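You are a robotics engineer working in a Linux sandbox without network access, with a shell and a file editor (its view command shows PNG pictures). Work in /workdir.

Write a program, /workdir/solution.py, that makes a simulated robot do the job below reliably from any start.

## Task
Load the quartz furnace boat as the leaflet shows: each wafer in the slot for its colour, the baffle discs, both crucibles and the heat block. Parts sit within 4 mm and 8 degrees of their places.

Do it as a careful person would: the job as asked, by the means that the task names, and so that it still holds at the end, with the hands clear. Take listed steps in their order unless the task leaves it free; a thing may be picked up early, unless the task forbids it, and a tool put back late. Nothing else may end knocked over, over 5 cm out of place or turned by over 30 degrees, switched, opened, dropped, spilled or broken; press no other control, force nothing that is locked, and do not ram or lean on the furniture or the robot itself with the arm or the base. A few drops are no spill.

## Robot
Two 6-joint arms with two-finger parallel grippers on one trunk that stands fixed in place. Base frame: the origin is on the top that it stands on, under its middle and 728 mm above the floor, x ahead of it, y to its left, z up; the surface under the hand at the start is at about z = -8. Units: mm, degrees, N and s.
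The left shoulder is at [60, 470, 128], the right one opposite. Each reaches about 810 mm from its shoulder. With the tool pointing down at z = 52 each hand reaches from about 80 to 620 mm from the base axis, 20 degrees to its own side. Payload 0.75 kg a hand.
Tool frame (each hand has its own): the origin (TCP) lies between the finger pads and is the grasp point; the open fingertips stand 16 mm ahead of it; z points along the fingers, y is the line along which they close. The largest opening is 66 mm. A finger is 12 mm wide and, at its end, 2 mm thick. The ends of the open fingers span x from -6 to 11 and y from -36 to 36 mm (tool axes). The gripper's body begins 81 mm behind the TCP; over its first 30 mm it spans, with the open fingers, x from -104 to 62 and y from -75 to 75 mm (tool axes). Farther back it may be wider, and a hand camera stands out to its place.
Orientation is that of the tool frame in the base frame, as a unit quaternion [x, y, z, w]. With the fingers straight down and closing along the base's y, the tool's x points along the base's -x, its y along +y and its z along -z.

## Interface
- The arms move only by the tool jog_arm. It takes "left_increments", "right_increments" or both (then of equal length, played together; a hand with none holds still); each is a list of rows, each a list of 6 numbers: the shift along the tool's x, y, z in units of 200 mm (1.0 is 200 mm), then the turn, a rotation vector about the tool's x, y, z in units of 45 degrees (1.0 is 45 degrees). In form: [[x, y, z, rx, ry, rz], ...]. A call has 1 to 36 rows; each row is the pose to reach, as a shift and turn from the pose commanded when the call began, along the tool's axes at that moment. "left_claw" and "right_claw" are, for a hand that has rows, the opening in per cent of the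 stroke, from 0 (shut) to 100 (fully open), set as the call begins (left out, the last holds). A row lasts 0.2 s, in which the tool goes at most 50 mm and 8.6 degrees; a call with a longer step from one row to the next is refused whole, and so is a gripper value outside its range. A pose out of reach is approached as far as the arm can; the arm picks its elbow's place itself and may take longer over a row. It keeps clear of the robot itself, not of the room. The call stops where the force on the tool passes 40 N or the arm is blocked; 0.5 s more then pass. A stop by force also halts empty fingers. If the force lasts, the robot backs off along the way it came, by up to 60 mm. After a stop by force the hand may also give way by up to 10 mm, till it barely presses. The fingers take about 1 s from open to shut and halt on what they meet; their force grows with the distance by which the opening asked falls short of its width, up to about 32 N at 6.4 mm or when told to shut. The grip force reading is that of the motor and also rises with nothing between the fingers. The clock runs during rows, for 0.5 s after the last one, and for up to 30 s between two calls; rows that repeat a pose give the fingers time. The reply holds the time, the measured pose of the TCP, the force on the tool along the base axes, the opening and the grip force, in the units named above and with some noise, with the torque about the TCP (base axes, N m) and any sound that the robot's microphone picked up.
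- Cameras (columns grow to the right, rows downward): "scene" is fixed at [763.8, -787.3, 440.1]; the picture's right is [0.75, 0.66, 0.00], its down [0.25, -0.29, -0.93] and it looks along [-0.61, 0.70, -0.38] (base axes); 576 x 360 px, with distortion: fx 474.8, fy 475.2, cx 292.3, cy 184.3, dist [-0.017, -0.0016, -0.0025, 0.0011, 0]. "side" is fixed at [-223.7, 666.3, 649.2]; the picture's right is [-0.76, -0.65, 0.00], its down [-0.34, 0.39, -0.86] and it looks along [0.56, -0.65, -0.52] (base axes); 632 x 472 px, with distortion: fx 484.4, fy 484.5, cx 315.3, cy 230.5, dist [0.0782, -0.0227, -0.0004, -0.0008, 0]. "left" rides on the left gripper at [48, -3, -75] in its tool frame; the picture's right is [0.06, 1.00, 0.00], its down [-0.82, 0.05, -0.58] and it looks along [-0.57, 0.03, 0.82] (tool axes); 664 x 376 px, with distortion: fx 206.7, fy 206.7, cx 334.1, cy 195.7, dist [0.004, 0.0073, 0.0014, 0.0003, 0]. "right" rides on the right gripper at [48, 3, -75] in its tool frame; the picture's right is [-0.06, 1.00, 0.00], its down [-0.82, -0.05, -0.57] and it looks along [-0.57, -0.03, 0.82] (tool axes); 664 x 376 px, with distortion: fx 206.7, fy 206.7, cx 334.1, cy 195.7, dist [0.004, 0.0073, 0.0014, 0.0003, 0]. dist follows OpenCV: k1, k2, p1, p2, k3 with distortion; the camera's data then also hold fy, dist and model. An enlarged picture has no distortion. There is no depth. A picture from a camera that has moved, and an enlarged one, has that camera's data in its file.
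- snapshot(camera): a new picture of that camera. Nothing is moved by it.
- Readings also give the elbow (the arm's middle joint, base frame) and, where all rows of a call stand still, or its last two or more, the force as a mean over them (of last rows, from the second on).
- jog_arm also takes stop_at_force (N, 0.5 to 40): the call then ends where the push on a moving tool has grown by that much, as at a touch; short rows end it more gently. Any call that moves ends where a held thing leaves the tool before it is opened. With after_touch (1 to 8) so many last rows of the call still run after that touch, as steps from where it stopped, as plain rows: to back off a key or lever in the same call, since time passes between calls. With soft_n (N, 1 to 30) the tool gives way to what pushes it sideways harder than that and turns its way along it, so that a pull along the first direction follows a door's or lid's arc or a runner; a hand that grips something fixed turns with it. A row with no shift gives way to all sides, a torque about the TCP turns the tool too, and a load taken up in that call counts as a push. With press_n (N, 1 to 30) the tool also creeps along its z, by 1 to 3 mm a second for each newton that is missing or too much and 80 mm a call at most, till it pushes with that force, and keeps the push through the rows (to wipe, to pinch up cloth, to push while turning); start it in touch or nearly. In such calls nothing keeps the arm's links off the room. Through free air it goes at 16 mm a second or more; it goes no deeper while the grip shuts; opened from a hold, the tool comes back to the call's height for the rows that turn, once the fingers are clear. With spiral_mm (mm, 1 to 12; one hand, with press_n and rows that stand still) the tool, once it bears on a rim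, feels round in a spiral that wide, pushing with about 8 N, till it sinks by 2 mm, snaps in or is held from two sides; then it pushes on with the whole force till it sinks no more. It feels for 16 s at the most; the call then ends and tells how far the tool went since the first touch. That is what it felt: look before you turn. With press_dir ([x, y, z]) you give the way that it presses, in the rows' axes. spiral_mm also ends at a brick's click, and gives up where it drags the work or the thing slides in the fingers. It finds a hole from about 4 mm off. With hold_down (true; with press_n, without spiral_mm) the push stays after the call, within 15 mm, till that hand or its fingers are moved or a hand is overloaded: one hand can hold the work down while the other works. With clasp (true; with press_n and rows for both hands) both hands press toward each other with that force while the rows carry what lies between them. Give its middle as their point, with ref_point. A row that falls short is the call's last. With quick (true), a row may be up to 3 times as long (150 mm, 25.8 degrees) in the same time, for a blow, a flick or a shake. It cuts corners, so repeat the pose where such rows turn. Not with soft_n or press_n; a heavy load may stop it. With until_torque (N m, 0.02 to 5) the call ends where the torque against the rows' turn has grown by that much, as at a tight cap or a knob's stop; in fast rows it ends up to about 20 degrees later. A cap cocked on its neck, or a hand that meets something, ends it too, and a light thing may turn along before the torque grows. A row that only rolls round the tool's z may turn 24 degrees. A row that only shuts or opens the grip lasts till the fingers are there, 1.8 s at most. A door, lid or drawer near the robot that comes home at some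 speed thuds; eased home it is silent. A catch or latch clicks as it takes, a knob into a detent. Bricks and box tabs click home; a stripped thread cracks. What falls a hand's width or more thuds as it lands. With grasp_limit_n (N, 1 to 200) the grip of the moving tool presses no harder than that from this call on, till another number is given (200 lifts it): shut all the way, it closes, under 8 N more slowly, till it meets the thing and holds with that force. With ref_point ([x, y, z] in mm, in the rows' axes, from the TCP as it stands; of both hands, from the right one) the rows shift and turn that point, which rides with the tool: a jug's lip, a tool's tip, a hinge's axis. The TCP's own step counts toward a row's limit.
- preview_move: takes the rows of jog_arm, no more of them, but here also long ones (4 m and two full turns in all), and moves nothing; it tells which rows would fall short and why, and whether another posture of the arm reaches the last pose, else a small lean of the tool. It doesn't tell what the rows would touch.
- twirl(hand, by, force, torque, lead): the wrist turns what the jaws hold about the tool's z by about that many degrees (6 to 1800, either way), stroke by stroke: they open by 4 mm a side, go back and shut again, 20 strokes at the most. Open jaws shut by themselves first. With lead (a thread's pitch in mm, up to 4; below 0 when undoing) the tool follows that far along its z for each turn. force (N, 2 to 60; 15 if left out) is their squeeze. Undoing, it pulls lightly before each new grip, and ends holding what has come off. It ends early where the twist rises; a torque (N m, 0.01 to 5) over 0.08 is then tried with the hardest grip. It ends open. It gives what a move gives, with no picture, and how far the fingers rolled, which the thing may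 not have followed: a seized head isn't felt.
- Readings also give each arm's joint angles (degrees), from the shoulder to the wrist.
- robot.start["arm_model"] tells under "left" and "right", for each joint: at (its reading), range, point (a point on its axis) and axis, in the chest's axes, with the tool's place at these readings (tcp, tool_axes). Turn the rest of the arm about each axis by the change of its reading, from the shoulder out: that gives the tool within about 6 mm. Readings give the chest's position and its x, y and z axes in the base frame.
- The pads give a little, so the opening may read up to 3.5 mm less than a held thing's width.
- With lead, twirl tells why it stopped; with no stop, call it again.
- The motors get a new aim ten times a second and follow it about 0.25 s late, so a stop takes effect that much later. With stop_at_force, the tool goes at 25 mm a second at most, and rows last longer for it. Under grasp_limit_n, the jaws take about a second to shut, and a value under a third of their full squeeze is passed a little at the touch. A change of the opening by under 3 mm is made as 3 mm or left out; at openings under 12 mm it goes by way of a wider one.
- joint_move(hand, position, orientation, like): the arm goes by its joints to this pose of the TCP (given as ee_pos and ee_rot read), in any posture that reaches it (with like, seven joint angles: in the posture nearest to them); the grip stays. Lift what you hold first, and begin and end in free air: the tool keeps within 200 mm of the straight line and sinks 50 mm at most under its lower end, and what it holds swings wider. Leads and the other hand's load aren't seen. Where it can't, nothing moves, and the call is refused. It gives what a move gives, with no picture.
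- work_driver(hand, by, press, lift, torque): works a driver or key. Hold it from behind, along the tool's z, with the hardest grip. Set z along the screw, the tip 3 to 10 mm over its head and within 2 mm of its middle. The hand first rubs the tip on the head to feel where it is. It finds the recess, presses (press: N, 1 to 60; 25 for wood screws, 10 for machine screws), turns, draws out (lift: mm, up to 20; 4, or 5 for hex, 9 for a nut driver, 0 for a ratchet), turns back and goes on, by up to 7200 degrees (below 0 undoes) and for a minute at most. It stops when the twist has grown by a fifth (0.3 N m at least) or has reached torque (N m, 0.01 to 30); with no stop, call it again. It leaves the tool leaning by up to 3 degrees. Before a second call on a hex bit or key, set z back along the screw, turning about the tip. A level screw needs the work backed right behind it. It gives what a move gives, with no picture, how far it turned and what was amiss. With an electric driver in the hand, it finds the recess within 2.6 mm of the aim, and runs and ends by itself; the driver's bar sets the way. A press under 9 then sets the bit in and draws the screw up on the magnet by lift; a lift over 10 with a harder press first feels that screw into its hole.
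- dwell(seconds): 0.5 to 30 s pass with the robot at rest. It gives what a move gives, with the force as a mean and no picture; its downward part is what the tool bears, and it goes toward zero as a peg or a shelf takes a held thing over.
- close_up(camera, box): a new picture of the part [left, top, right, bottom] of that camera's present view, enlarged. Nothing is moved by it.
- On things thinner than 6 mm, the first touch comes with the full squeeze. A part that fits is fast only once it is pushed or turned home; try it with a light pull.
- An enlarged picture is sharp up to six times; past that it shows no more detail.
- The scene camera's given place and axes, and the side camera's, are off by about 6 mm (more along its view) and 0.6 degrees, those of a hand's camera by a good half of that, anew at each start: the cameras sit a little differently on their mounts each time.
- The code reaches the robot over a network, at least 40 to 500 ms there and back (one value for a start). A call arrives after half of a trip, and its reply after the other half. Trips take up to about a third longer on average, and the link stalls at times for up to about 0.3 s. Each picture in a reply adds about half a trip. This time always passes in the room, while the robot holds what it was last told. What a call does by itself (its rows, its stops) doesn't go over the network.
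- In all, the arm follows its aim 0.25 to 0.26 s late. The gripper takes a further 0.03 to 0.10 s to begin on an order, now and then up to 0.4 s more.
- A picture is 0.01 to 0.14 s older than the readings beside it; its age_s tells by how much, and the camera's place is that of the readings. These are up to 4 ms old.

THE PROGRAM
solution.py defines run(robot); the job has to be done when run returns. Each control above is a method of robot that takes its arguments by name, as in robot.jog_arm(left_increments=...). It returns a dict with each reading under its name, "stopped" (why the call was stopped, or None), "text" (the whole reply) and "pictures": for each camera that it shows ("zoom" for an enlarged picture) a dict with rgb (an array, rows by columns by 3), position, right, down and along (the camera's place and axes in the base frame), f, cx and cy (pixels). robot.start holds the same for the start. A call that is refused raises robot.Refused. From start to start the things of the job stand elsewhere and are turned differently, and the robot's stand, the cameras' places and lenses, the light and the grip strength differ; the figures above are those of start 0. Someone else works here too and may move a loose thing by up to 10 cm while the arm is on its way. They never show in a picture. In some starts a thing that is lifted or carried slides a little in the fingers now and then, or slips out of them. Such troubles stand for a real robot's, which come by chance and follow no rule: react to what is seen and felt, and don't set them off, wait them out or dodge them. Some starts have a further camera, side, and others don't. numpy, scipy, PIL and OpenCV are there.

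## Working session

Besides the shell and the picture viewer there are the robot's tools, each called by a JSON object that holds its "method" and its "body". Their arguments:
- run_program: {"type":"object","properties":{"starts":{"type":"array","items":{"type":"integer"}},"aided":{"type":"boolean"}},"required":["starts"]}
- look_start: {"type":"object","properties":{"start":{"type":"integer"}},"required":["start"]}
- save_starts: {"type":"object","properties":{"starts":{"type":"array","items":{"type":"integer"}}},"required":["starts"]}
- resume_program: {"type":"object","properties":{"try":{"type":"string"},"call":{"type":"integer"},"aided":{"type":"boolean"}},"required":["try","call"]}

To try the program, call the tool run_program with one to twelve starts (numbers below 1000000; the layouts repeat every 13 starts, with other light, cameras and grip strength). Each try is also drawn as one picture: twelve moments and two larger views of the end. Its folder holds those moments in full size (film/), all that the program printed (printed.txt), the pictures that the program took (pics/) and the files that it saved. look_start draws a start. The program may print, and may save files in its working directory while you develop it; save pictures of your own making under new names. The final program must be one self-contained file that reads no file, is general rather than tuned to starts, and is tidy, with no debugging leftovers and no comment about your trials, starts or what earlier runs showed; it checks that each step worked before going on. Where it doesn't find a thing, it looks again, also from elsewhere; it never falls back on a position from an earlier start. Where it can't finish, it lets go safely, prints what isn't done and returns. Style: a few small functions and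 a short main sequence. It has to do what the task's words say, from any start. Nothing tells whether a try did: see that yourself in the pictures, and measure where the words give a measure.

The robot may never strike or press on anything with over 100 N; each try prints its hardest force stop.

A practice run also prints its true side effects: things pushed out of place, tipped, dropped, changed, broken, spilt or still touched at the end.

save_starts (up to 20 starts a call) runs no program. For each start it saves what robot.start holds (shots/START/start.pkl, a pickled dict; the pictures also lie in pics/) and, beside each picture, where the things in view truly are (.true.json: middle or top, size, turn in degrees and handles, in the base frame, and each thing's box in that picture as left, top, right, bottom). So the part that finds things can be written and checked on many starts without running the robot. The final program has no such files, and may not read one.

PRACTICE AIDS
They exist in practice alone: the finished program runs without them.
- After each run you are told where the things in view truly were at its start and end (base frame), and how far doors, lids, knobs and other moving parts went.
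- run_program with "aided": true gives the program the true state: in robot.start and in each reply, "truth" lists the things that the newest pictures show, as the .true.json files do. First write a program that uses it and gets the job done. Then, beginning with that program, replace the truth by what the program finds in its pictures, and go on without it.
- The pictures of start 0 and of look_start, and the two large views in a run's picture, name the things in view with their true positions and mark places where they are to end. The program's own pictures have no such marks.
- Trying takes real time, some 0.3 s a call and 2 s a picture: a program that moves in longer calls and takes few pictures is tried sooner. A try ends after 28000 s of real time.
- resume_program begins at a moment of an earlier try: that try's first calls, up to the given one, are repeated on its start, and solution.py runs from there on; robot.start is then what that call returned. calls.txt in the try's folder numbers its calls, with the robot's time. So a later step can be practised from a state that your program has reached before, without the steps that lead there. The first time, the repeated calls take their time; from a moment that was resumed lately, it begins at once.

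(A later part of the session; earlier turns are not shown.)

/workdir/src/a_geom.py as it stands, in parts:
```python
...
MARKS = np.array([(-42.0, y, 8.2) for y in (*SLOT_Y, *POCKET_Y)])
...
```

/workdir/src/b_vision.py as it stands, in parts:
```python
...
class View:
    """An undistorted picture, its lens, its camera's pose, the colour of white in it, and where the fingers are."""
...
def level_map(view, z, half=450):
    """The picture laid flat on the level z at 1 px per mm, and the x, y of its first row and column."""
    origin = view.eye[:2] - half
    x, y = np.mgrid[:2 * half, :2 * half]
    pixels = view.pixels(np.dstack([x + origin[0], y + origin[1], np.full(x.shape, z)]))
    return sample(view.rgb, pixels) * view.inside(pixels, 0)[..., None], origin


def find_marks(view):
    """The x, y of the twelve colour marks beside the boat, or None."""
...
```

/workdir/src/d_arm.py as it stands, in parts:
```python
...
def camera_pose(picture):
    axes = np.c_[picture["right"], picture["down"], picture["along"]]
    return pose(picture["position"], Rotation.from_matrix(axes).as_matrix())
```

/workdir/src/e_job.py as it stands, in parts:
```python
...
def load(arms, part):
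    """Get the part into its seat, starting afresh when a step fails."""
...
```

View /workdir/dev/w1.png

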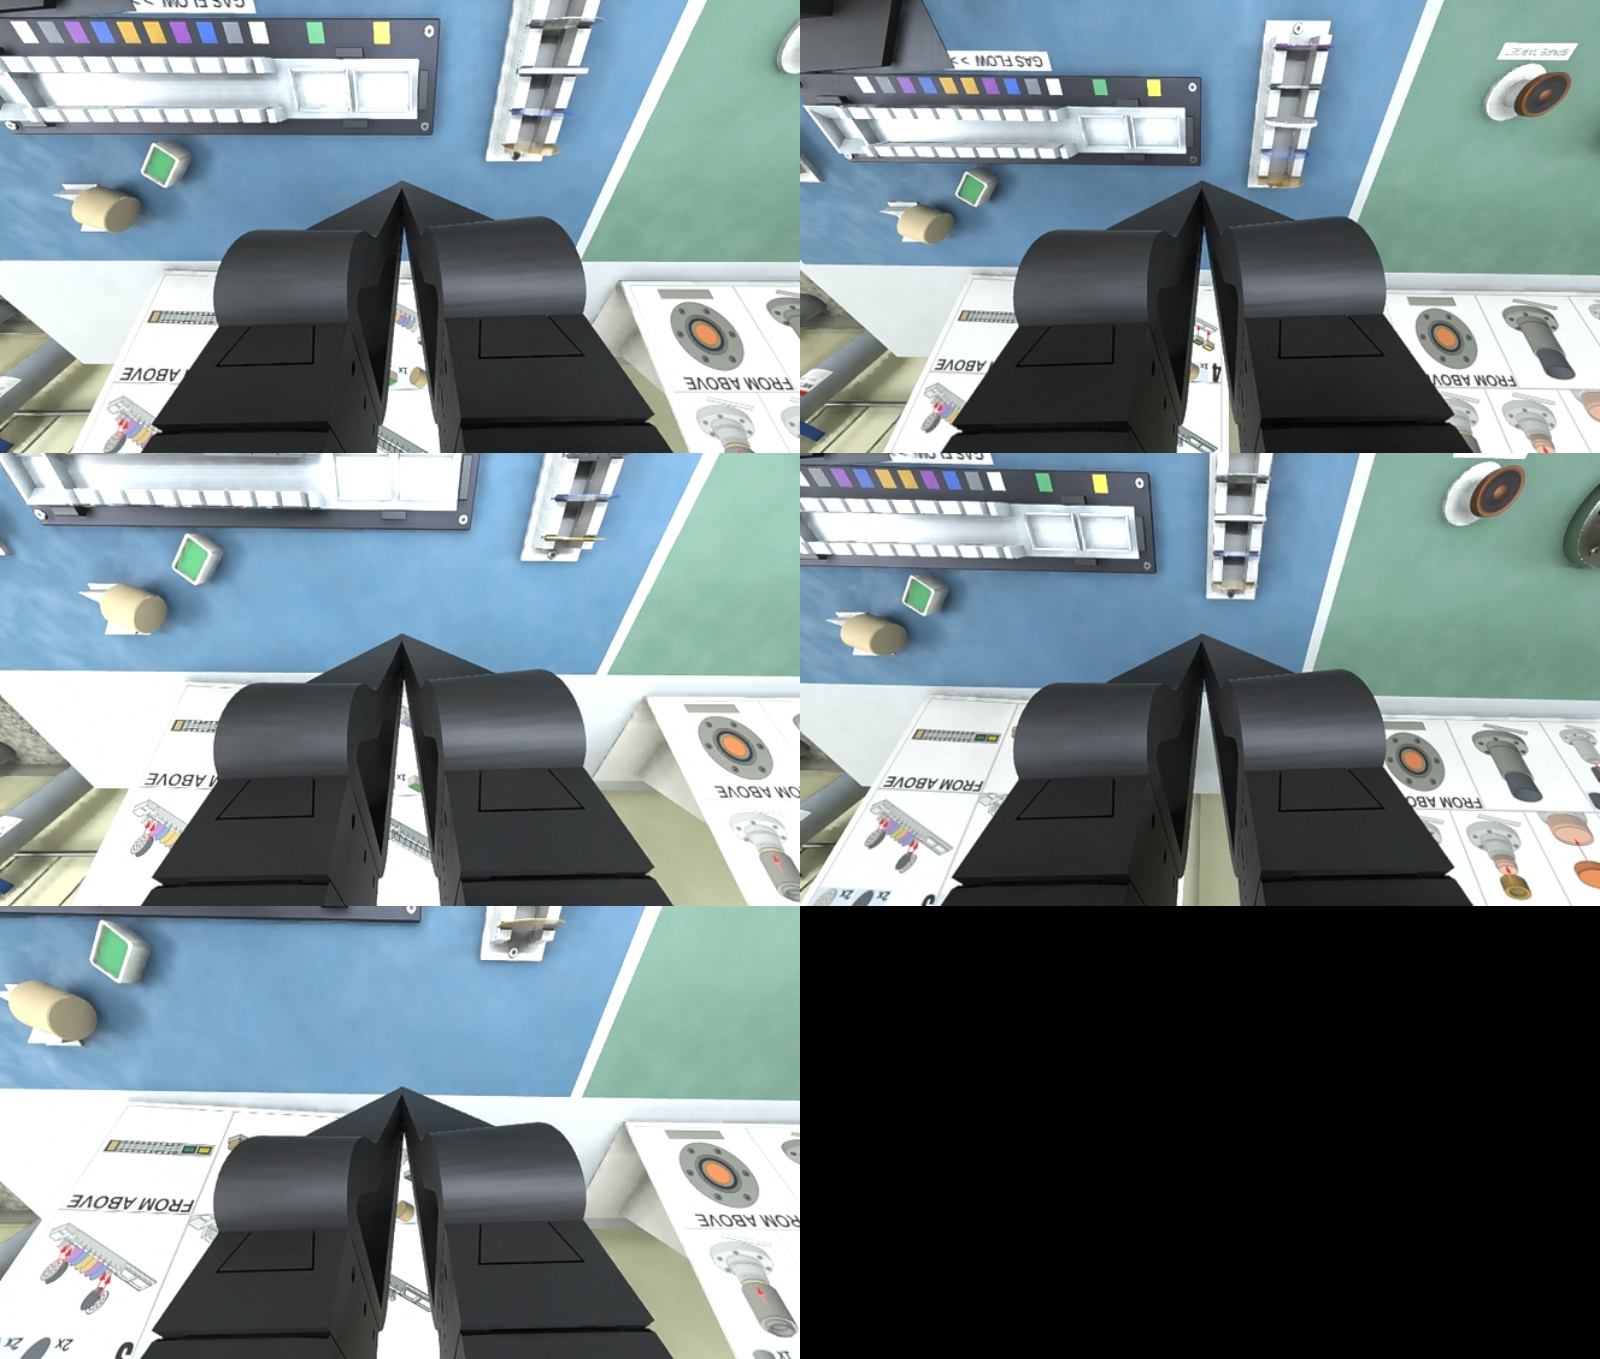

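```bash
cd /workdir && ls shots | wc -l; ls shots | sort -n | tr '\n' ' '; cat dev/layouts.py; cat > dev/n1.py <<'E'
exec(open('/workdir/dev/lib.py').read())
import json
for n in ('014','023','040'):
    f=f'/workdir/runs/027_start31209/pics/{n}_zoom'
    j=json.load(open(f+'.json')); im=np.float32(cv2.imread(f+'.png')[:,:,::-1])
    v=View(im,j['f'],np.array([j['cx'],j['cy']]),camera_pose(j),np.ones(3),np.zeros(im.shape[:2],np.float32))
    m=find_marks(v); print(n,m)
    flat, origin = level_map(v, MARKS[0, 2])
    bright = cv2.GaussianBlur(flat.max(2), (0, 0), 1)
    dark, light = cv2.erode(bright, np.ones((19, 19))), cv2.dilate(bright, np.ones((7, 7)))
    spots = (bright > (dark + light) / 2) & (bright > 1.25 * dark + 8)
    _, _, stats, centres = cv2.connectedComponentsWithStats(np.uint8(spots), connectivity=4)
    c=centres[:,::-1]+origin
    k=(abs(c[:,0]-185)<40)&(c[:,1]<-100)&(stats[:,4]>50)
    print(np.c_[c[k],stats[k,2:]][np.argsort(c[k,1])])
E
python3 dev/n1.py
```

```text
22
0 1 2 3 4 5 6 7 8 9 10 11 12 13 14 15 17 24 26 30 1304 130004 import json,glob,numpy as np,pickle,os
out={}
for s in range(13):
    T={}
    for d in glob.glob('/workdir/shots/*'):
        if int(os.path.basename(d))%13!=s: continue
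        for f in glob.glob(d+'/pics/*.true.json'):
            for t in json.load(open(f))['things']: T.setdefault(t['name'],{})[tuple(t['centre'][:2])]=t
    b=np.array(sorted(T['baffle disc'],key=lambda p:p[1])); d=b[-1]-b[0]; yaw=np.degrees(np.arctan2(-d[0],d[1]))
    c,sn=np.cos(np.radians(yaw)),np.sin(np.radians(yaw)); R=np.array([[c,-sn],[sn,c]]); o=(b[0]+b[-1])/2+R@[14.9,0]
    L=dict(boat=(*o,yaw))
    for n in ('oxide crucible','sulfur crucible','heat block','furnace boat leaflet'):
        if n in T:
            t=list(T[n].values())[0]; L[n.split()[0]]=(*((np.array(t['centre'][:2])-o)@R),t['yaw']-yaw)
    out[s]=L; print(s,{k:np.round(v).astype(int).tolist() for k,v in L.items()})
pickle.dump(out,open('/workdir/dev/layouts.pkl','wb'))
014 None
[[   190.56   -398.58     14.       15.      190.  ]
 [   224.71   -387.79     21.        9.      122.  ]
 [   192.34   -377.63     14.       14.      171.  ]
 [   193.88   -356.52     14.       14.      170.  ]
 [   195.31   -335.82     13.       14.      166.  ]
 [   196.75   -314.69     14.       14.      170.  ]
 [   198.12   -293.67     14.       14.      172.  ]
 [   199.53   -272.81     13.       15.      167.  ]
 [   200.96   -251.67     14.       14.      175.  ]
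 [   204.14   -205.88     13.       14.      168.  ]
 [   212.59   -166.99     18.       11.       69.  ]
 [   207.82   -152.48     14.       15.      177.  ]
 [   198.15   -132.4     900.      900.   707726.  ]
 [   208.95   -113.61      8.        8.       51.  ]]
023 None
[[ 185.62 -437.68   15.     14.    184.  ]
 [ 188.58 -396.27   14.     15.    185.  ]
 [ 190.25 -375.12   14.     15.    185.  ]
 [ 191.62 -354.15   14.     14.    175.  ]
 [ 193.08 -333.25   14.     15.    177.  ]
 [ 194.74 -312.2    14.     14.    182.  ]
 [ 196.17 -291.25   14.     15.    182.  ]
 [ 197.71 -270.16   14.     14.    179.  ]
 [ 199.26 -249.16   14.     15.    189.  ]
 [ 202.54 -203.01   14.     14.    174.  ]
 [ 212.14 -167.69   21.     14.    214.  ]
 [ 206.39 -149.33   14.     15.    186.  ]]
040 None
[[ 189.81 -371.11   14.     14.    176.  ]
 [ 191.44 -349.98   14.     14.    171.  ]
 [ 193.01 -329.32   14.     14.    167.  ]
 [ 194.75 -308.43   14.     14.    172.  ]
 [ 196.36 -287.44   14.     14.    171.  ]
 [ 197.97 -266.61   14.     14.    168.  ]
 [ 199.51 -245.36   14.     14.    175.  ]
 [ 202.93 -199.82   13.     14.    170.  ]
 [ 212.97 -165.53   22.     13.    217.  ]
 [ 207.31 -146.34   14.     15.    176.  ]
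 [ 208.81 -108.31    8.      8.     54.  ]]
```

```bash
cd /workdir && cat > dev/n2.py <<'E'
import json,glob,numpy as np,pickle,os,sys
out={}
for d in sorted(glob.glob('/workdir/shots/*'),key=lambda d:(int(os.path.basename(d))%13,int(os.path.basename(d)))):
    s=int(os.path.basename(d));T={}
    for f in glob.glob(d+'/pics/*.true.json'):
        for t in json.load(open(f))['things']: T.setdefault(t['name'],{})[tuple(t['centre'][:2])]=t
    b=np.array(sorted(T.get('baffle disc',[]),key=lambda p:p[1]))
    if len(b)<2:
        if 'quartz boat' not in T: print(s,'?',list(T)); continue
        t=list(T['quartz boat'].values())[0]; o=np.array(t['centre'][:2]); yaw=t['yaw']+90; z=t['centre'][2]-23
        c,sn=np.cos(np.radians(yaw)),np.sin(np.radians(yaw)); R=np.array([[c,-sn],[sn,c]])
    else:
        dd=b[-1]-b[0]; yaw=np.degrees(np.arctan2(-dd[0],dd[1])); z=list(T['baffle disc'].values())[0]['centre'][2]-35.1
        c,sn=np.cos(np.radians(yaw)),np.sin(np.radians(yaw)); R=np.array([[c,-sn],[sn,c]]); o=(b[0]+b[-1])/2+R@[14.9,0]
    L=dict(boat=(*o,z,yaw))
    for n in ('oxide crucible','sulfur crucible','heat block','furnace boat leaflet'):
        if n in T:
            t=list(T[n].values())[0]; L[n.split()[0]]=(*((np.array(t['centre'][:2])-o)@R),t['yaw']-yaw)
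    out[s]=L; print(s%13,s,{k:np.round(v).astype(int).tolist() for k,v in L.items()})
pickle.dump(out,open('/workdir/dev/starts.pkl','wb'))
E
python3 dev/n2.py
```

```text
0 0 {'boat': [307, -146, -8, 2], 'oxide': [-211, 272, -81], 'sulfur': [119, 4, 93], 'heat': [-99, -152, 81]}
0 13 {'boat': [307, -147, -3, 2], 'oxide': [-211, 272, -81], 'sulfur': [119, 4, 93], 'heat': [-99, -151, 81]}
0 26 {'boat': [307, -147, -4, 2], 'oxide': [-211, 272, -81], 'sulfur': [119, 4, 93], 'heat': [-99, -151, 81]}
1 1 {'boat': [291, -197, -10, 0], 'oxide': [-153, 214, 45], 'sulfur': [68, 0, 2], 'heat': [199, -182, -29], 'furnace': [284, 117, -91]}
1 14 {'boat': [291, -197, -5, 0], 'oxide': [-153, 214, 45], 'sulfur': [68, 0, 2], 'heat': [199, -182, -29]}
2 2 {'boat': [271, -76, -2, 0], 'oxide': [-208, -6, 90], 'sulfur': [139, 214, -54], 'heat': [-115, 22, 78], 'furnace': [267, -103, -75]}
2 15 {'boat': [270, -76, -10, 0], 'oxide': [-207, -6, 90], 'sulfur': [140, 214, -54], 'heat': [-114, 22, 78], 'furnace': [267, -103, -75]}
3 3 {'boat': [304, -119, -6, -1], 'oxide': [-97, -123, 46], 'sulfur': [102, 356, 163], 'heat': [-148, -37, -31], 'furnace': [281, -69, -92]}
4 4 {'boat': [313, -74, -6, 7], 'oxide': [145, 105, -93], 'sulfur': [131, 249, 110], 'heat': [151, -110, -7], 'furnace': [336, -97, -86]}
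4 17 {'boat': [313, -74, -4, 7], 'oxide': [145, 105, -93], 'sulfur': [131, 249, 110], 'heat': [151, -110, -7], 'furnace': [336, -97, -86]}
4 30 {'boat': [313, -74, -9, 7], 'oxide': [145, 105, -93], 'sulfur': [131, 249, 110], 'heat': [151, -110, -7]}
4 1304 {'boat': [313, -74, -2, 7], 'oxide': [145, 105, -93], 'sulfur': [131, 249, 110], 'heat': [151, -110, -7], 'furnace': [336, -97, -86]}
4 130004 {'boat': [313, -74, -2, 7], 'oxide': [145, 105, -93], 'sulfur': [131, 249, 110], 'heat': [151, -110, -7], 'furnace': [336, -97, -86]}
5 5 {'boat': [312, -130, -6, 1], 'oxide': [63, 420, 15], 'sulfur': [71, -19, -16], 'heat': [256, -225, 52]}
6 6 {'boat': [309, -128, -10, 3], 'oxide': [-210, 38, 64], 'sulfur': [65, -6, -28], 'heat': [-152, -47, -66], 'furnace': [335, -25, -96]}
7 7 {'boat': [304, -142, 0, -3], 'oxide': [-173, -90, 86], 'sulfur': [136, -87, 121], 'heat': [66, -123, -36]}
8 8 {'boat': [299, -152, -4, -3], 'oxide': [-86, -91, -90], 'sulfur': [77, -29, -122], 'heat': [164, -383, -99]}
9 9 {'boat': [286, -180, -8, -4], 'oxide': [69, -68, 137], 'sulfur': [-133, 5, 113], 'heat': [118, -149, -115]}
10 10 {'boat': [310, -185, -9, 3], 'oxide': [151, 379, 38], 'sulfur': [-143, 254, 38], 'heat': [155, -17, -69]}
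11 11 {'boat': [328, -91, -10, 2], 'oxide': [-153, -142, 123], 'sulfur': [116, -73, -49], 'heat': [106, 14, 167], 'furnace': [296, -3, -82]}
11 24 {'boat': [328, -91, -7, 2], 'oxide': [-153, -142, 123], 'sulfur': [116, -73, -49], 'heat': [106, 14, 167], 'furnace': [296, -3, -82]}
12 12 {'boat': [335, -117, -7, 1], 'oxide': [-124, -53, 52], 'sulfur': [115, 137, 34], 'heat': [158, -303, 71]}
```

{"method": "save_starts", "body": {"starts": [31209,22,35,48,61,74,87,100,113,40001,40002,40003,40004,40005,40006,40007,40008,40009,40010,40011]}}

```text
shots/31209: start.pkl, pics/000_scene.true.json, pics/000_right.true.json, pics/000_left.true.json, pics/000_side.true.json
shots/22: start.pkl, pics/000_scene.true.json, pics/000_right.true.json, pics/000_left.true.json, pics/000_side.true.json
shots/35: start.pkl, pics/000_scene.true.json, pics/000_right.true.json, pics/000_left.true.json, pics/000_side.true.json
shots/48: start.pkl, pics/000_scene.true.json, pics/000_right.true.json, pics/000_left.true.json, pics/000_side.true.json
shots/61: start.pkl, pics/000_scene.true.json, pics/000_right.true.json, pics/000_left.true.json, pics/000_side.true.json
shots/74: start.pkl, pics/000_scene.true.json, pics/000_right.true.json, pics/000_left.true.json, pics/000_side.true.json
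shots/87: start.pkl, pics/000_scene.true.json, pics/000_right.true.json, pics/000_left.true.json, pics/000_side.true.json
shots/100: start.pkl, pics/000_scene.true.json, pics/000_right.true.json, pics/000_left.true.json, pics/000_side.true.json
shots/113: start.pkl, pics/000_scene.true.json, pics/000_right.true.json, pics/000_left.true.json, pics/000_side.true.json
shots/40001: start.pkl, pics/000_scene.true.json, pics/000_right.true.json, pics/000_left.true.json, pics/000_side.true.json
shots/40002: start.pkl, pics/000_scene.true.json, pics/000_right.true.json, pics/000_left.true.json, pics/000_side.true.json
shots/40003: start.pkl, pics/000_scene.true.json, pics/000_right.true.json, pics/000_left.true.json, pics/000_side.true.json
shots/40004: start.pkl, pics/000_scene.true.json, pics/000_right.true.json, pics/000_left.true.json, pics/000_side.true.json
shots/40005: start.pkl, pics/000_scene.true.json, pics/000_right.true.json, pics/000_left.true.json, pics/000_side.true.json
shots/40006: start.pkl, pics/000_scene.true.json, pics/000_right.true.json, pics/000_left.true.json, pics/000_side.true.json
shots/40007: start.pkl, pics/000_scene.true.json, pics/000_right.true.json, pics/000_left.true.json, pics/000_side.true.json
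shots/40008: start.pkl, pics/000_scene.true.json, pics/000_right.true.json, pics/000_left.true.json, pics/000_side.true.json
shots/40009: start.pkl, pics/000_scene.true.json, pics/000_right.true.json, pics/000_left.true.json, pics/000_side.true.json
shots/40010: start.pkl, pics/000_scene.true.json, pics/000_right.true.json, pics/000_left.true.json, pics/000_side.true.json
shots/40011: start.pkl, pics/000_scene.true.json, pics/000_right.true.json, pics/000_left.true.json, pics/000_side.true.json
```

```bash
cd /workdir && python3 dev/n2.py | cut -c1-150; python3 - <<'E'
import cv2,numpy as np,os
rows=[]
for s in (9,31209):
    ims=[cv2.imread(f'/workdir/shots/{s}/pics/000_{c}.png') for c in ('scene','right','side') if os.path.exists(f'/workdir/shots/{s}/pics/000_{c}.png')]
    ims=[cv2.resize(i,(600,375)) for i in ims]
    while len(ims)<3: ims.append(0*ims[0])
    rows.append(np.hstack(ims))
cv2.imwrite('/workdir/dev/w2.png',np.vstack(rows))
E
```

```text
0 0 {'boat': [307, -146, -8, 2], 'oxide': [-211, 272, -81], 'sulfur': [119, 4, 93], 'heat': [-99, -152, 81]}
0 13 {'boat': [307, -147, -3, 2], 'oxide': [-211, 272, -81], 'sulfur': [119, 4, 93], 'heat': [-99, -151, 81]}
0 26 {'boat': [307, -147, -4, 2], 'oxide': [-211, 272, -81], 'sulfur': [119, 4, 93], 'heat': [-99, -151, 81]}
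0 40001 {'boat': [307, -146, -9, 2], 'oxide': [-211, 272, -81], 'sulfur': [119, 4, 93], 'heat': [-99, -152, 81]}
1 1 {'boat': [291, -197, -10, 0], 'oxide': [-153, 214, 45], 'sulfur': [68, 0, 2], 'heat': [199, -182, -29], 'furnace': [284, 117, -91]}
1 14 {'boat': [291, -197, -5, 0], 'oxide': [-153, 214, 45], 'sulfur': [68, 0, 2], 'heat': [199, -182, -29]}
1 40002 {'boat': [291, -197, -6, 0], 'oxide': [-153, 214, 45], 'sulfur': [68, 0, 2], 'heat': [199, -182, -29]}
2 2 {'boat': [271, -76, -2, 0], 'oxide': [-208, -6, 90], 'sulfur': [139, 214, -54], 'heat': [-115, 22, 78], 'furnace': [267, -103, -75]}
2 15 {'boat': [270, -76, -10, 0], 'oxide': [-207, -6, 90], 'sulfur': [140, 214, -54], 'heat': [-114, 22, 78], 'furnace': [267, -103, -75]}
2 40003 {'boat': [271, -76, -3, 0], 'oxide': [-208, -6, 90], 'sulfur': [139, 214, -54], 'heat': [-115, 22, 78], 'furnace': [267, -103, -75]}
3 3 {'boat': [304, -119, -6, -1], 'oxide': [-97, -123, 46], 'sulfur': [102, 356, 163], 'heat': [-148, -37, -31], 'furnace': [281, -69, -92]}
3 40004 {'boat': [304, -119, -2, -1], 'oxide': [-97, -123, 46], 'sulfur': [102, 357, 163], 'heat': [-147, -37, -31]}
4 4 {'boat': [313, -74, -6, 7], 'oxide': [145, 105, -93], 'sulfur': [131, 249, 110], 'heat': [151, -110, -7], 'furnace': [336, -97, -86]}
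4 17 {'boat': [313, -74, -4, 7], 'oxide': [145, 105, -93], 'sulfur': [131, 249, 110], 'heat': [151, -110, -7], 'furnace': [336, -97, -86]}
4 30 {'boat': [313, -74, -9, 7], 'oxide': [145, 105, -93], 'sulfur': [131, 249, 110], 'heat': [151, -110, -7]}
4 1304 {'boat': [313, -74, -2, 7], 'oxide': [145, 105, -93], 'sulfur': [131, 249, 110], 'heat': [151, -110, -7], 'furnace': [336, -97, -86]}
4 40005 {'boat': [313, -74, 0, 7], 'oxide': [145, 105, -93], 'sulfur': [131, 249, 110], 'heat': [151, -110, -7], 'furnace': [336, -97, -86]}
4 130004 {'boat': [313, -74, -2, 7], 'oxide': [145, 105, -93], 'sulfur': [131, 249, 110], 'heat': [151, -110, -7], 'furnace': [336, -97, -86]}
5 5 {'boat': [312, -130, -6, 1], 'oxide': [63, 420, 15], 'sulfur': [71, -19, -16], 'heat': [256, -225, 52]}
5 40006 {'boat': [312, -130, -6, 1], 'oxide': [63, 420, 15], 'sulfur': [71, -19, -16], 'heat': [256, -225, 52]}
6 6 {'boat': [309, -128, -10, 3], 'oxide': [-210, 38, 64], 'sulfur': [65, -6, -28], 'heat': [-152, -47, -66], 'furnace': [335, -25, -96]}
6 40007 {'boat': [309, -127, -6, 3], 'oxide': [-210, 37, 64], 'sulfur': [65, -7, -28], 'heat': [-152, -48, -66], 'furnace': [335, -26, -96]}
7 7 {'boat': [304, -142, 0, -3], 'oxide': [-173, -90, 86], 'sulfur': [136, -87, 121], 'heat': [66, -123, -36]}
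7 40008 {'boat': [303, -142, -5, -3], 'oxide': [-173, -90, 86], 'sulfur': [136, -86, 121], 'heat': [66, -123, -36]}
8 8 {'boat': [299, -152, -4, -3], 'oxide': [-86, -91, -90], 'sulfur': [77, -29, -122], 'heat': [164, -383, -99]}
8 40009 {'boat': [299, -152, -6, -3], 'oxide': [-86, -91, -90], 'sulfur': [76, -29, -122], 'heat': [164, -383, -99]}
9 9 {'boat': [286, -180, -8, -4], 'oxide': [69, -68, 137], 'sulfur': [-133, 5, 113], 'heat': [118, -149, -115]}
9 22 {'boat': [286, -180, -9, -4], 'oxide': [69, -68, 137], 'sulfur': [-133, 5, 113], 'heat': [118, -149, -115]}
9 35 {'boat': [286, -180, -8, -4], 'oxide': [69, -68, 137], 'sulfur': [-133, 5, 113], 'heat': [118, -149, -115], 'furnace': [328, 46, -92]}
9 48 {'boat': [286, -180, -9, -4], 'oxide': [69, -68, 137], 'sulfur': [-133, 5, 113], 'heat': [118, -149, -115]}
9 61 {'boat': [286, -180, -3, -4], 'oxide': [69, -68, 137], 'sulfur': [-133, 5, 113], 'heat': [118, -150, -115]}
9 74 {'boat': [286, -180, -7, -4], 'oxide': [69, -68, 137], 'sulfur': [-133, 5, 113], 'heat': [118, -150, -115]}
9 87 {'boat': [286, -180, -5, -4], 'oxide': [69, -68, 137], 'sulfur': [-133, 5, 113], 'heat': [118, -149, -115]}
9 100 {'boat': [227, -326, -1, -4], 'oxide': [69, -69, 137], 'sulfur': [-132, 5, 113], 'heat': [118, -150, -115], 'furnace': [329, 46, -92]}
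9 113 {'boat': [286, -180, -9, -4], 'oxide': [69, -68, 137], 'sulfur': [-133, 5, 113], 'heat': [118, -150, -115], 'furnace': [328, 46, -92]}
9 31209 {'boat': [227, -326, -1, -4], 'oxide': [69, -68, 137], 'sulfur': [-132, 5, 113], 'heat': [118, -150, -115], 'furnace': [329, 46, -92]}
9 40010 {'boat': [286, -180, -3, -4], 'oxide': [69, -68, 137], 'sulfur': [-133, 5, 113], 'heat': [118, -150, -115]}
10 10 {'boat': [310, -185, -9, 3], 'oxide': [151, 379, 38], 'sulfur': [-143, 254, 38], 'heat': [155, -17, -69]}
10 40011 {'boat': [310, -185, -9, 3], 'oxide': [151, 379, 38], 'sulfur': [-143, 254, 38], 'heat': [155, -17, -69]}
11 11 {'boat': [328, -91, -10, 2], 'oxide': [-153, -142, 123], 'sulfur': [116, -73, -49], 'heat': [106, 14, 167], 'furnace': [296, -3, -82]}
11 24 {'boat': [328, -91, -7, 2], 'oxide': [-153, -142, 123], 'sulfur': [116, -73, -49], 'heat': [106, 14, 167], 'furnace': [296, -3, -82]}
12 12 {'boat': [335, -117, -7, 1], 'oxide': [-124, -53, 52], 'sulfur': [115, 137, 34], 'heat': [158, -303, 71]}
```

View /workdir/dev/w2.png

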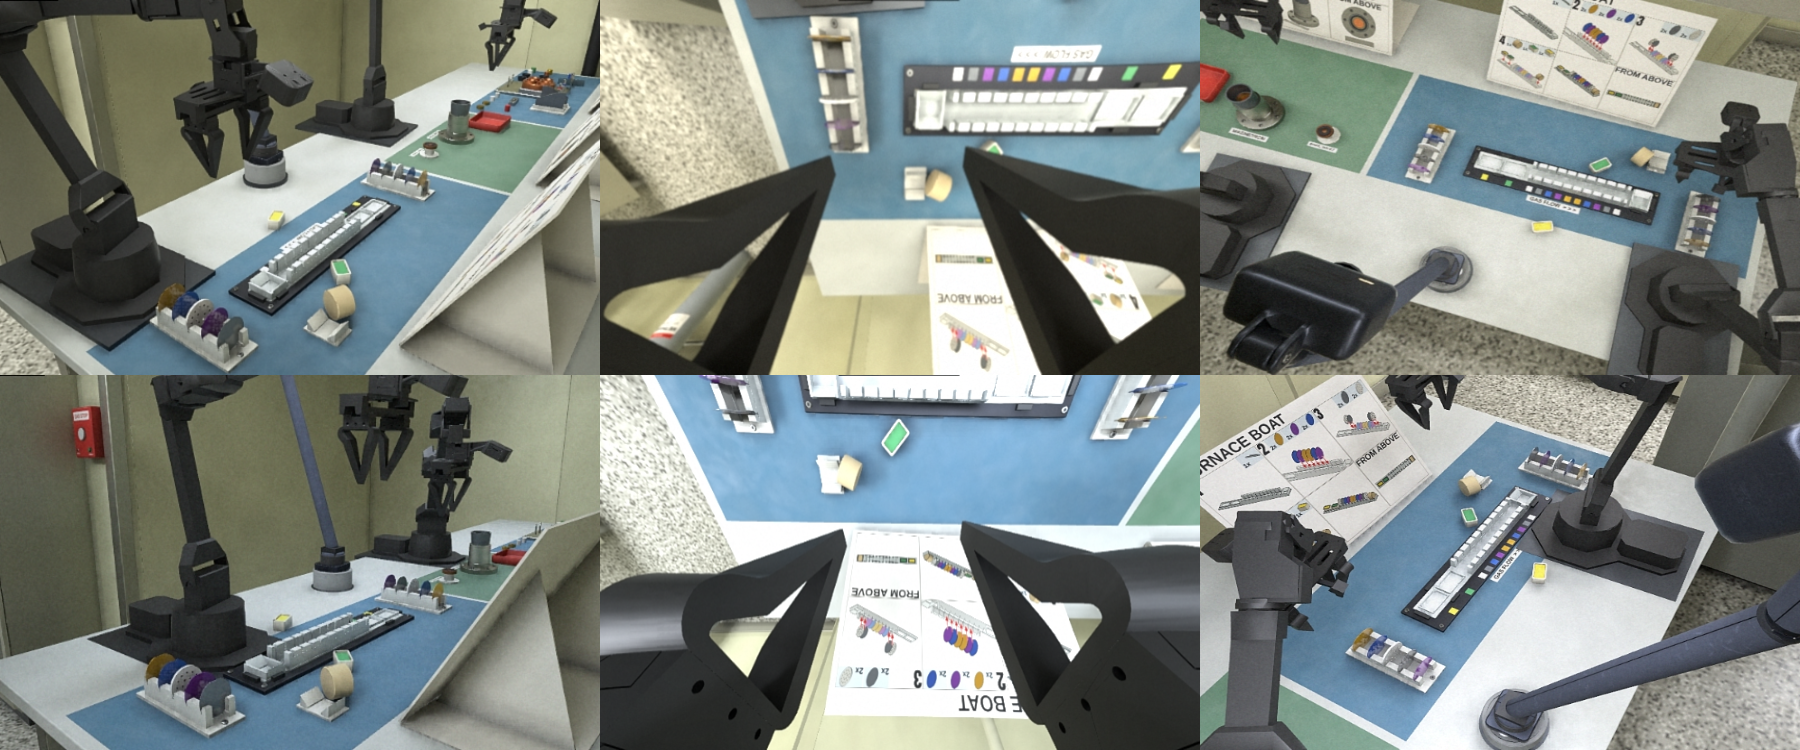

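{"method": "save_starts", "body": {"starts": [50000,50001,50002,50003,50004,50005,50006,50007,50008,50009,50010,50011,50012,50013,50014,50015,50016,50017,50018,50019]}}

```text
shots/50000: start.pkl, pics/000_scene.true.json, pics/000_right.true.json, pics/000_left.true.json, pics/000_side.true.json
shots/50001: start.pkl, pics/000_scene.true.json, pics/000_right.true.json, pics/000_left.true.json, pics/000_side.true.json
shots/50002: start.pkl, pics/000_scene.true.json, pics/000_right.true.json, pics/000_left.true.json, pics/000_side.true.json
shots/50003: start.pkl, pics/000_scene.true.json, pics/000_right.true.json, pics/000_left.true.json, pics/000_side.true.json
shots/50004: start.pkl, pics/000_scene.true.json, pics/000_right.true.json, pics/000_left.true.json, pics/000_side.true.json
shots/50005: start.pkl, pics/000_scene.true.json, pics/000_right.true.json, pics/000_left.true.json, pics/000_side.true.json
shots/50006: start.pkl, pics/000_scene.true.json, pics/000_right.true.json, pics/000_left.true.json, pics/000_side.true.json
shots/50007: start.pkl, pics/000_scene.true.json, pics/000_right.true.json, pics/000_left.true.json, pics/000_side.true.json
shots/50008: start.pkl, pics/000_scene.true.json, pics/000_right.true.json, pics/000_left.true.json, pics/000_side.true.json
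shots/50009: start.pkl, pics/000_scene.true.json, pics/000_right.true.json, pics/000_left.true.json, pics/000_side.true.json
shots/50010: start.pkl, pics/000_scene.true.json, pics/000_right.true.json, pics/000_left.true.json, pics/000_side.true.json
shots/50011: start.pkl, pics/000_scene.true.json, pics/000_right.true.json, pics/000_left.true.json, pics/000_side.true.json
shots/50012: start.pkl, pics/000_scene.true.json, pics/000_right.true.json, pics/000_left.true.json, pics/000_side.true.json
shots/50013: start.pkl, pics/000_scene.true.json, pics/000_right.true.json, pics/000_left.true.json, pics/000_side.true.json
shots/50014: start.pkl, pics/000_scene.true.json, pics/000_right.true.json, pics/000_left.true.json, pics/000_side.true.json
shots/50015: start.pkl, pics/000_scene.true.json, pics/000_right.true.json, pics/000_left.true.json, pics/000_side.true.json
shots/50016: start.pkl, pics/000_scene.true.json, pics/000_right.true.json, pics/000_left.true.json, pics/000_side.true.json
shots/50017: start.pkl, pics/000_scene.true.json, pics/000_right.true.json, pics/000_left.true.json, pics/000_side.true.json
shots/50018: start.pkl, pics/000_scene.true.json, pics/000_right.true.json, pics/000_left.true.json, pics/000_side.true.json
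shots/50019: start.pkl, pics/000_scene.true.json, pics/000_right.true.json, pics/000_left.true.json, pics/000_side.true.json
```

{"method": "save_starts", "body": {"starts": [50020,50021,50022,50023,50024,50025,50026,50027,50028,50029,50030,50031,50032,50033,50034,50035,50036,50037,50038,50039]}}

```text
shots/50020: start.pkl, pics/000_scene.true.json, pics/000_right.true.json, pics/000_left.true.json, pics/000_side.true.json
shots/50021: start.pkl, pics/000_scene.true.json, pics/000_right.true.json, pics/000_left.true.json, pics/000_side.true.json
shots/50022: start.pkl, pics/000_scene.true.json, pics/000_right.true.json, pics/000_left.true.json, pics/000_side.true.json
shots/50023: start.pkl, pics/000_scene.true.json, pics/000_right.true.json, pics/000_left.true.json, pics/000_side.true.json
shots/50024: start.pkl, pics/000_scene.true.json, pics/000_right.true.json, pics/000_left.true.json, pics/000_side.true.json
shots/50025: start.pkl, pics/000_scene.true.json, pics/000_right.true.json, pics/000_left.true.json, pics/000_side.true.json
shots/50026: start.pkl, pics/000_scene.true.json, pics/000_right.true.json, pics/000_left.true.json, pics/000_side.true.json
shots/50027: start.pkl, pics/000_scene.true.json, pics/000_right.true.json, pics/000_left.true.json, pics/000_side.true.json
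shots/50028: start.pkl, pics/000_scene.true.json, pics/000_right.true.json, pics/000_left.true.json, pics/000_side.true.json
shots/50029: start.pkl, pics/000_scene.true.json, pics/000_right.true.json, pics/000_left.true.json, pics/000_side.true.json
shots/50030: start.pkl, pics/000_scene.true.json, pics/000_right.true.json, pics/000_left.true.json, pics/000_side.true.json
shots/50031: start.pkl, pics/000_scene.true.json, pics/000_right.true.json, pics/000_left.true.json, pics/000_side.true.json
shots/50032: start.pkl, pics/000_scene.true.json, pics/000_right.true.json, pics/000_left.true.json, pics/000_side.true.json
shots/50033: start.pkl, pics/000_scene.true.json, pics/000_right.true.json, pics/000_left.true.json, pics/000_side.true.json
shots/50034: start.pkl, pics/000_scene.true.json, pics/000_right.true.json, pics/000_left.true.json, pics/000_side.true.json
shots/50035: start.pkl, pics/000_scene.true.json, pics/000_right.true.json, pics/000_left.true.json, pics/000_side.true.json
shots/50036: start.pkl, pics/000_scene.true.json, pics/000_right.true.json, pics/000_left.true.json, pics/000_side.true.json
shots/50037: start.pkl, pics/000_scene.true.json, pics/000_right.true.json, pics/000_left.true.json, pics/000_side.true.json
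shots/50038: start.pkl, pics/000_scene.true.json, pics/000_right.true.json, pics/000_left.true.json, pics/000_side.true.json
shots/50039: start.pkl, pics/000_scene.true.json, pics/000_right.true.json, pics/000_left.true.json, pics/000_side.true.json
```

{"method": "save_starts", "body": {"starts": [50040,50041,50042,50043,50044,50045,50046,50047,50048,50049,50050,50051,50052,50053,50054,50055,50056,50057,50058,50059]}}

```text
shots/50040: start.pkl, pics/000_scene.true.json, pics/000_right.true.json, pics/000_left.true.json, pics/000_side.true.json
shots/50041: start.pkl, pics/000_scene.true.json, pics/000_right.true.json, pics/000_left.true.json, pics/000_side.true.json
shots/50042: start.pkl, pics/000_scene.true.json, pics/000_right.true.json, pics/000_left.true.json, pics/000_side.true.json
shots/50043: start.pkl, pics/000_scene.true.json, pics/000_right.true.json, pics/000_left.true.json, pics/000_side.true.json
shots/50044: start.pkl, pics/000_scene.true.json, pics/000_right.true.json, pics/000_left.true.json, pics/000_side.true.json
shots/50045: start.pkl, pics/000_scene.true.json, pics/000_right.true.json, pics/000_left.true.json, pics/000_side.true.json
shots/50046: start.pkl, pics/000_scene.true.json, pics/000_right.true.json, pics/000_left.true.json, pics/000_side.true.json
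shots/50047: start.pkl, pics/000_scene.true.json, pics/000_right.true.json, pics/000_left.true.json, pics/000_side.true.json
shots/50048: start.pkl, pics/000_scene.true.json, pics/000_right.true.json, pics/000_left.true.json, pics/000_side.true.json
shots/50049: start.pkl, pics/000_scene.true.json, pics/000_right.true.json, pics/000_left.true.json, pics/000_side.true.json
shots/50050: start.pkl, pics/000_scene.true.json, pics/000_right.true.json, pics/000_left.true.json, pics/000_side.true.json
shots/50051: start.pkl, pics/000_scene.true.json, pics/000_right.true.json, pics/000_left.true.json, pics/000_side.true.json
shots/50052: start.pkl, pics/000_scene.true.json, pics/000_right.true.json, pics/000_left.true.json, pics/000_side.true.json
shots/50053: start.pkl, pics/000_scene.true.json, pics/000_right.true.json, pics/000_left.true.json, pics/000_side.true.json
shots/50054: start.pkl, pics/000_scene.true.json, pics/000_right.true.json, pics/000_left.true.json, pics/000_side.true.json
shots/50055: start.pkl, pics/000_scene.true.json, pics/000_right.true.json, pics/000_left.true.json, pics/000_side.true.json
shots/50056: start.pkl, pics/000_scene.true.json, pics/000_right.true.json, pics/000_left.true.json, pics/000_side.true.json
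shots/50057: start.pkl, pics/000_scene.true.json, pics/000_right.true.json, pics/000_left.true.json, pics/000_side.true.json
shots/50058: start.pkl, pics/000_scene.true.json, pics/000_right.true.json, pics/000_left.true.json, pics/000_side.true.json
shots/50059: start.pkl, pics/000_scene.true.json, pics/000_right.true.json, pics/000_left.true.json, pics/000_side.true.json
```

{"method": "save_starts", "body": {"starts": [50060,50061,50062,50063,50064,50065,50066,50067,50068,50069,50070,50071,50072,50073,50074,50075,50076,50077,50078,50079]}}

```text
shots/50060: start.pkl, pics/000_scene.true.json, pics/000_right.true.json, pics/000_left.true.json, pics/000_side.true.json
shots/50061: start.pkl, pics/000_scene.true.json, pics/000_right.true.json, pics/000_left.true.json, pics/000_side.true.json
shots/50062: start.pkl, pics/000_scene.true.json, pics/000_right.true.json, pics/000_left.true.json, pics/000_side.true.json
shots/50063: start.pkl, pics/000_scene.true.json, pics/000_right.true.json, pics/000_left.true.json, pics/000_side.true.json
shots/50064: start.pkl, pics/000_scene.true.json, pics/000_right.true.json, pics/000_left.true.json, pics/000_side.true.json
shots/50065: start.pkl, pics/000_scene.true.json, pics/000_right.true.json, pics/000_left.true.json, pics/000_side.true.json
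shots/50066: start.pkl, pics/000_scene.true.json, pics/000_right.true.json, pics/000_left.true.json, pics/000_side.true.json
shots/50067: start.pkl, pics/000_scene.true.json, pics/000_right.true.json, pics/000_left.true.json, pics/000_side.true.json
shots/50068: start.pkl, pics/000_scene.true.json, pics/000_right.true.json, pics/000_left.true.json, pics/000_side.true.json
shots/50069: start.pkl, pics/000_scene.true.json, pics/000_right.true.json, pics/000_left.true.json, pics/000_side.true.json
shots/50070: start.pkl, pics/000_scene.true.json, pics/000_right.true.json, pics/000_left.true.json, pics/000_side.true.json
shots/50071: start.pkl, pics/000_scene.true.json, pics/000_right.true.json, pics/000_left.true.json, pics/000_side.true.json
shots/50072: start.pkl, pics/000_scene.true.json, pics/000_right.true.json, pics/000_left.true.json, pics/000_side.true.json
shots/50073: start.pkl, pics/000_scene.true.json, pics/000_right.true.json, pics/000_left.true.json, pics/000_side.true.json
shots/50074: start.pkl, pics/000_scene.true.json, pics/000_right.true.json, pics/000_left.true.json, pics/000_side.true.json
shots/50075: start.pkl, pics/000_scene.true.json, pics/000_right.true.json, pics/000_left.true.json, pics/000_side.true.json
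shots/50076: start.pkl, pics/000_scene.true.json, pics/000_right.true.json, pics/000_left.true.json, pics/000_side.true.json
shots/50077: start.pkl, pics/000_scene.true.json, pics/000_right.true.json, pics/000_left.true.json, pics/000_side.true.json
shots/50078: start.pkl, pics/000_scene.true.json, pics/000_right.true.json, pics/000_left.true.json, pics/000_side.true.json
shots/50079: start.pkl, pics/000_scene.true.json, pics/000_right.true.json, pics/000_left.true.json, pics/000_side.true.json
```

{"method": "save_starts", "body": {"starts": [50080,50081,50082,50083,50084,50085,50086,50087,50088,50089,50090,50091,50092,50093,50094,50095,50096,50097,50098,50099]}}

```text
shots/50080: start.pkl, pics/000_scene.true.json, pics/000_right.true.json, pics/000_left.true.json, pics/000_side.true.json
shots/50081: start.pkl, pics/000_scene.true.json, pics/000_right.true.json, pics/000_left.true.json, pics/000_side.true.json
shots/50082: start.pkl, pics/000_scene.true.json, pics/000_right.true.json, pics/000_left.true.json, pics/000_side.true.json
shots/50083: start.pkl, pics/000_scene.true.json, pics/000_right.true.json, pics/000_left.true.json, pics/000_side.true.json
shots/50084: start.pkl, pics/000_scene.true.json, pics/000_right.true.json, pics/000_left.true.json, pics/000_side.true.json
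shots/50085: start.pkl, pics/000_scene.true.json, pics/000_right.true.json, pics/000_left.true.json, pics/000_side.true.json
shots/50086: start.pkl, pics/000_scene.true.json, pics/000_right.true.json, pics/000_left.true.json, pics/000_side.true.json
shots/50087: start.pkl, pics/000_scene.true.json, pics/000_right.true.json, pics/000_left.true.json, pics/000_side.true.json
shots/50088: start.pkl, pics/000_scene.true.json, pics/000_right.true.json, pics/000_left.true.json, pics/000_side.true.json
shots/50089: start.pkl, pics/000_scene.true.json, pics/000_right.true.json, pics/000_left.true.json, pics/000_side.true.json
shots/50090: start.pkl, pics/000_scene.true.json, pics/000_right.true.json, pics/000_left.true.json, pics/000_side.true.json
shots/50091: start.pkl, pics/000_scene.true.json, pics/000_right.true.json, pics/000_left.true.json, pics/000_side.true.json
shots/50092: start.pkl, pics/000_scene.true.json, pics/000_right.true.json, pics/000_left.true.json, pics/000_side.true.json
shots/50093: start.pkl, pics/000_scene.true.json, pics/000_right.true.json, pics/000_left.true.json, pics/000_side.true.json
shots/50094: start.pkl, pics/000_scene.true.json, pics/000_right.true.json, pics/000_left.true.json, pics/000_side.true.json
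shots/50095: start.pkl, pics/000_scene.true.json, pics/000_right.true.json, pics/000_left.true.json, pics/000_side.true.json
shots/50096: start.pkl, pics/000_scene.true.json, pics/000_right.true.json, pics/000_left.true.json, pics/000_side.true.json
shots/50097: start.pkl, pics/000_scene.true.json, pics/000_right.true.json, pics/000_left.true.json, pics/000_side.true.json
shots/50098: start.pkl, pics/000_scene.true.json, pics/000_right.true.json, pics/000_left.true.json, pics/000_side.true.json
shots/50099: start.pkl, pics/000_scene.true.json, pics/000_right.true.json, pics/000_left.true.json, pics/000_side.true.json
```

```bash
cd /workdir && cat > dev/n3.py <<'E'
import pickle,numpy as np
S=pickle.load(open('/workdir/dev/starts.pkl','rb'))
for l in range(13):
    G=[]
    for s,L in S.items():
        if s%13!=l: continue
        b=np.array(L['boat'])
        for g in G:
            if np.linalg.norm(g[0][:2]-b[:2])<5: g[1].append((round(b[2]),s)); break
        else: G.append((b,[(round(b[2]),s)]))
    for b,m in G: print(l,np.round(b[[0,1,3]]),len(m),sorted(z for z,_ in m), [s for _,s in m] if len(m)<6 else '')
E
python3 dev/n2.py | grep '?' ; python3 dev/n3.py
```

```text
0 [ 307. -146.    2.] 11 [-9, -8, -8, -5, -4, -4, -4, -3, -3, -2, -1] 
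1 [ 291. -197.   -0.] 10 [-10, -10, -9, -9, -6, -5, -3, -1, -1, -1] 
2 [271. -76.  -0.] 11 [-10, -9, -8, -7, -6, -5, -4, -3, -3, -3, -2] 
3 [ 304. -119.   -1.] 10 [-9, -9, -8, -7, -6, -4, -4, -2, -2, -1] 
4 [313. -74.   7.] 14 [-9, -9, -8, -8, -7, -6, -6, -5, -5, -4, -2, -2, 0, 0] 
5 [ 312. -130.    1.] 10 [-8, -8, -7, -6, -6, -6, -6, -2, -1, -1] 
6 [ 309. -128.    3.] 10 [-10, -9, -8, -6, -6, -6, -5, -3, -2, -2] 
7 [ 304. -142.   -3.] 10 [-10, -7, -7, -5, -5, -4, -2, -1, -1, 0] 
8 [ 299. -152.   -3.] 7 [-7, -7, -6, -5, -4, -1, -1] 
8 [ 301. -102.   -3.] 3 [-9, -8, -8] [50019, 50058, 50084]
9 [ 286. -180.   -4.] 16 [-9, -9, -9, -8, -8, -8, -7, -7, -6, -6, -5, -4, -4, -3, -3, -2] 
9 [ 227. -326.   -4.] 3 [-1, -1, -1] [100, 31209, 50072]
10 [ 310. -185.    3.] 10 [-9, -9, -9, -9, -8, -8, -7, -3, -3, -1] 
11 [328. -91.   2.] 9 [-10, -10, -7, -7, -5, -4, -3, -3, -3] 
12 [ 335. -117.    1.] 8 [-10, -8, -8, -7, -7, -4, -3, -2] 
```

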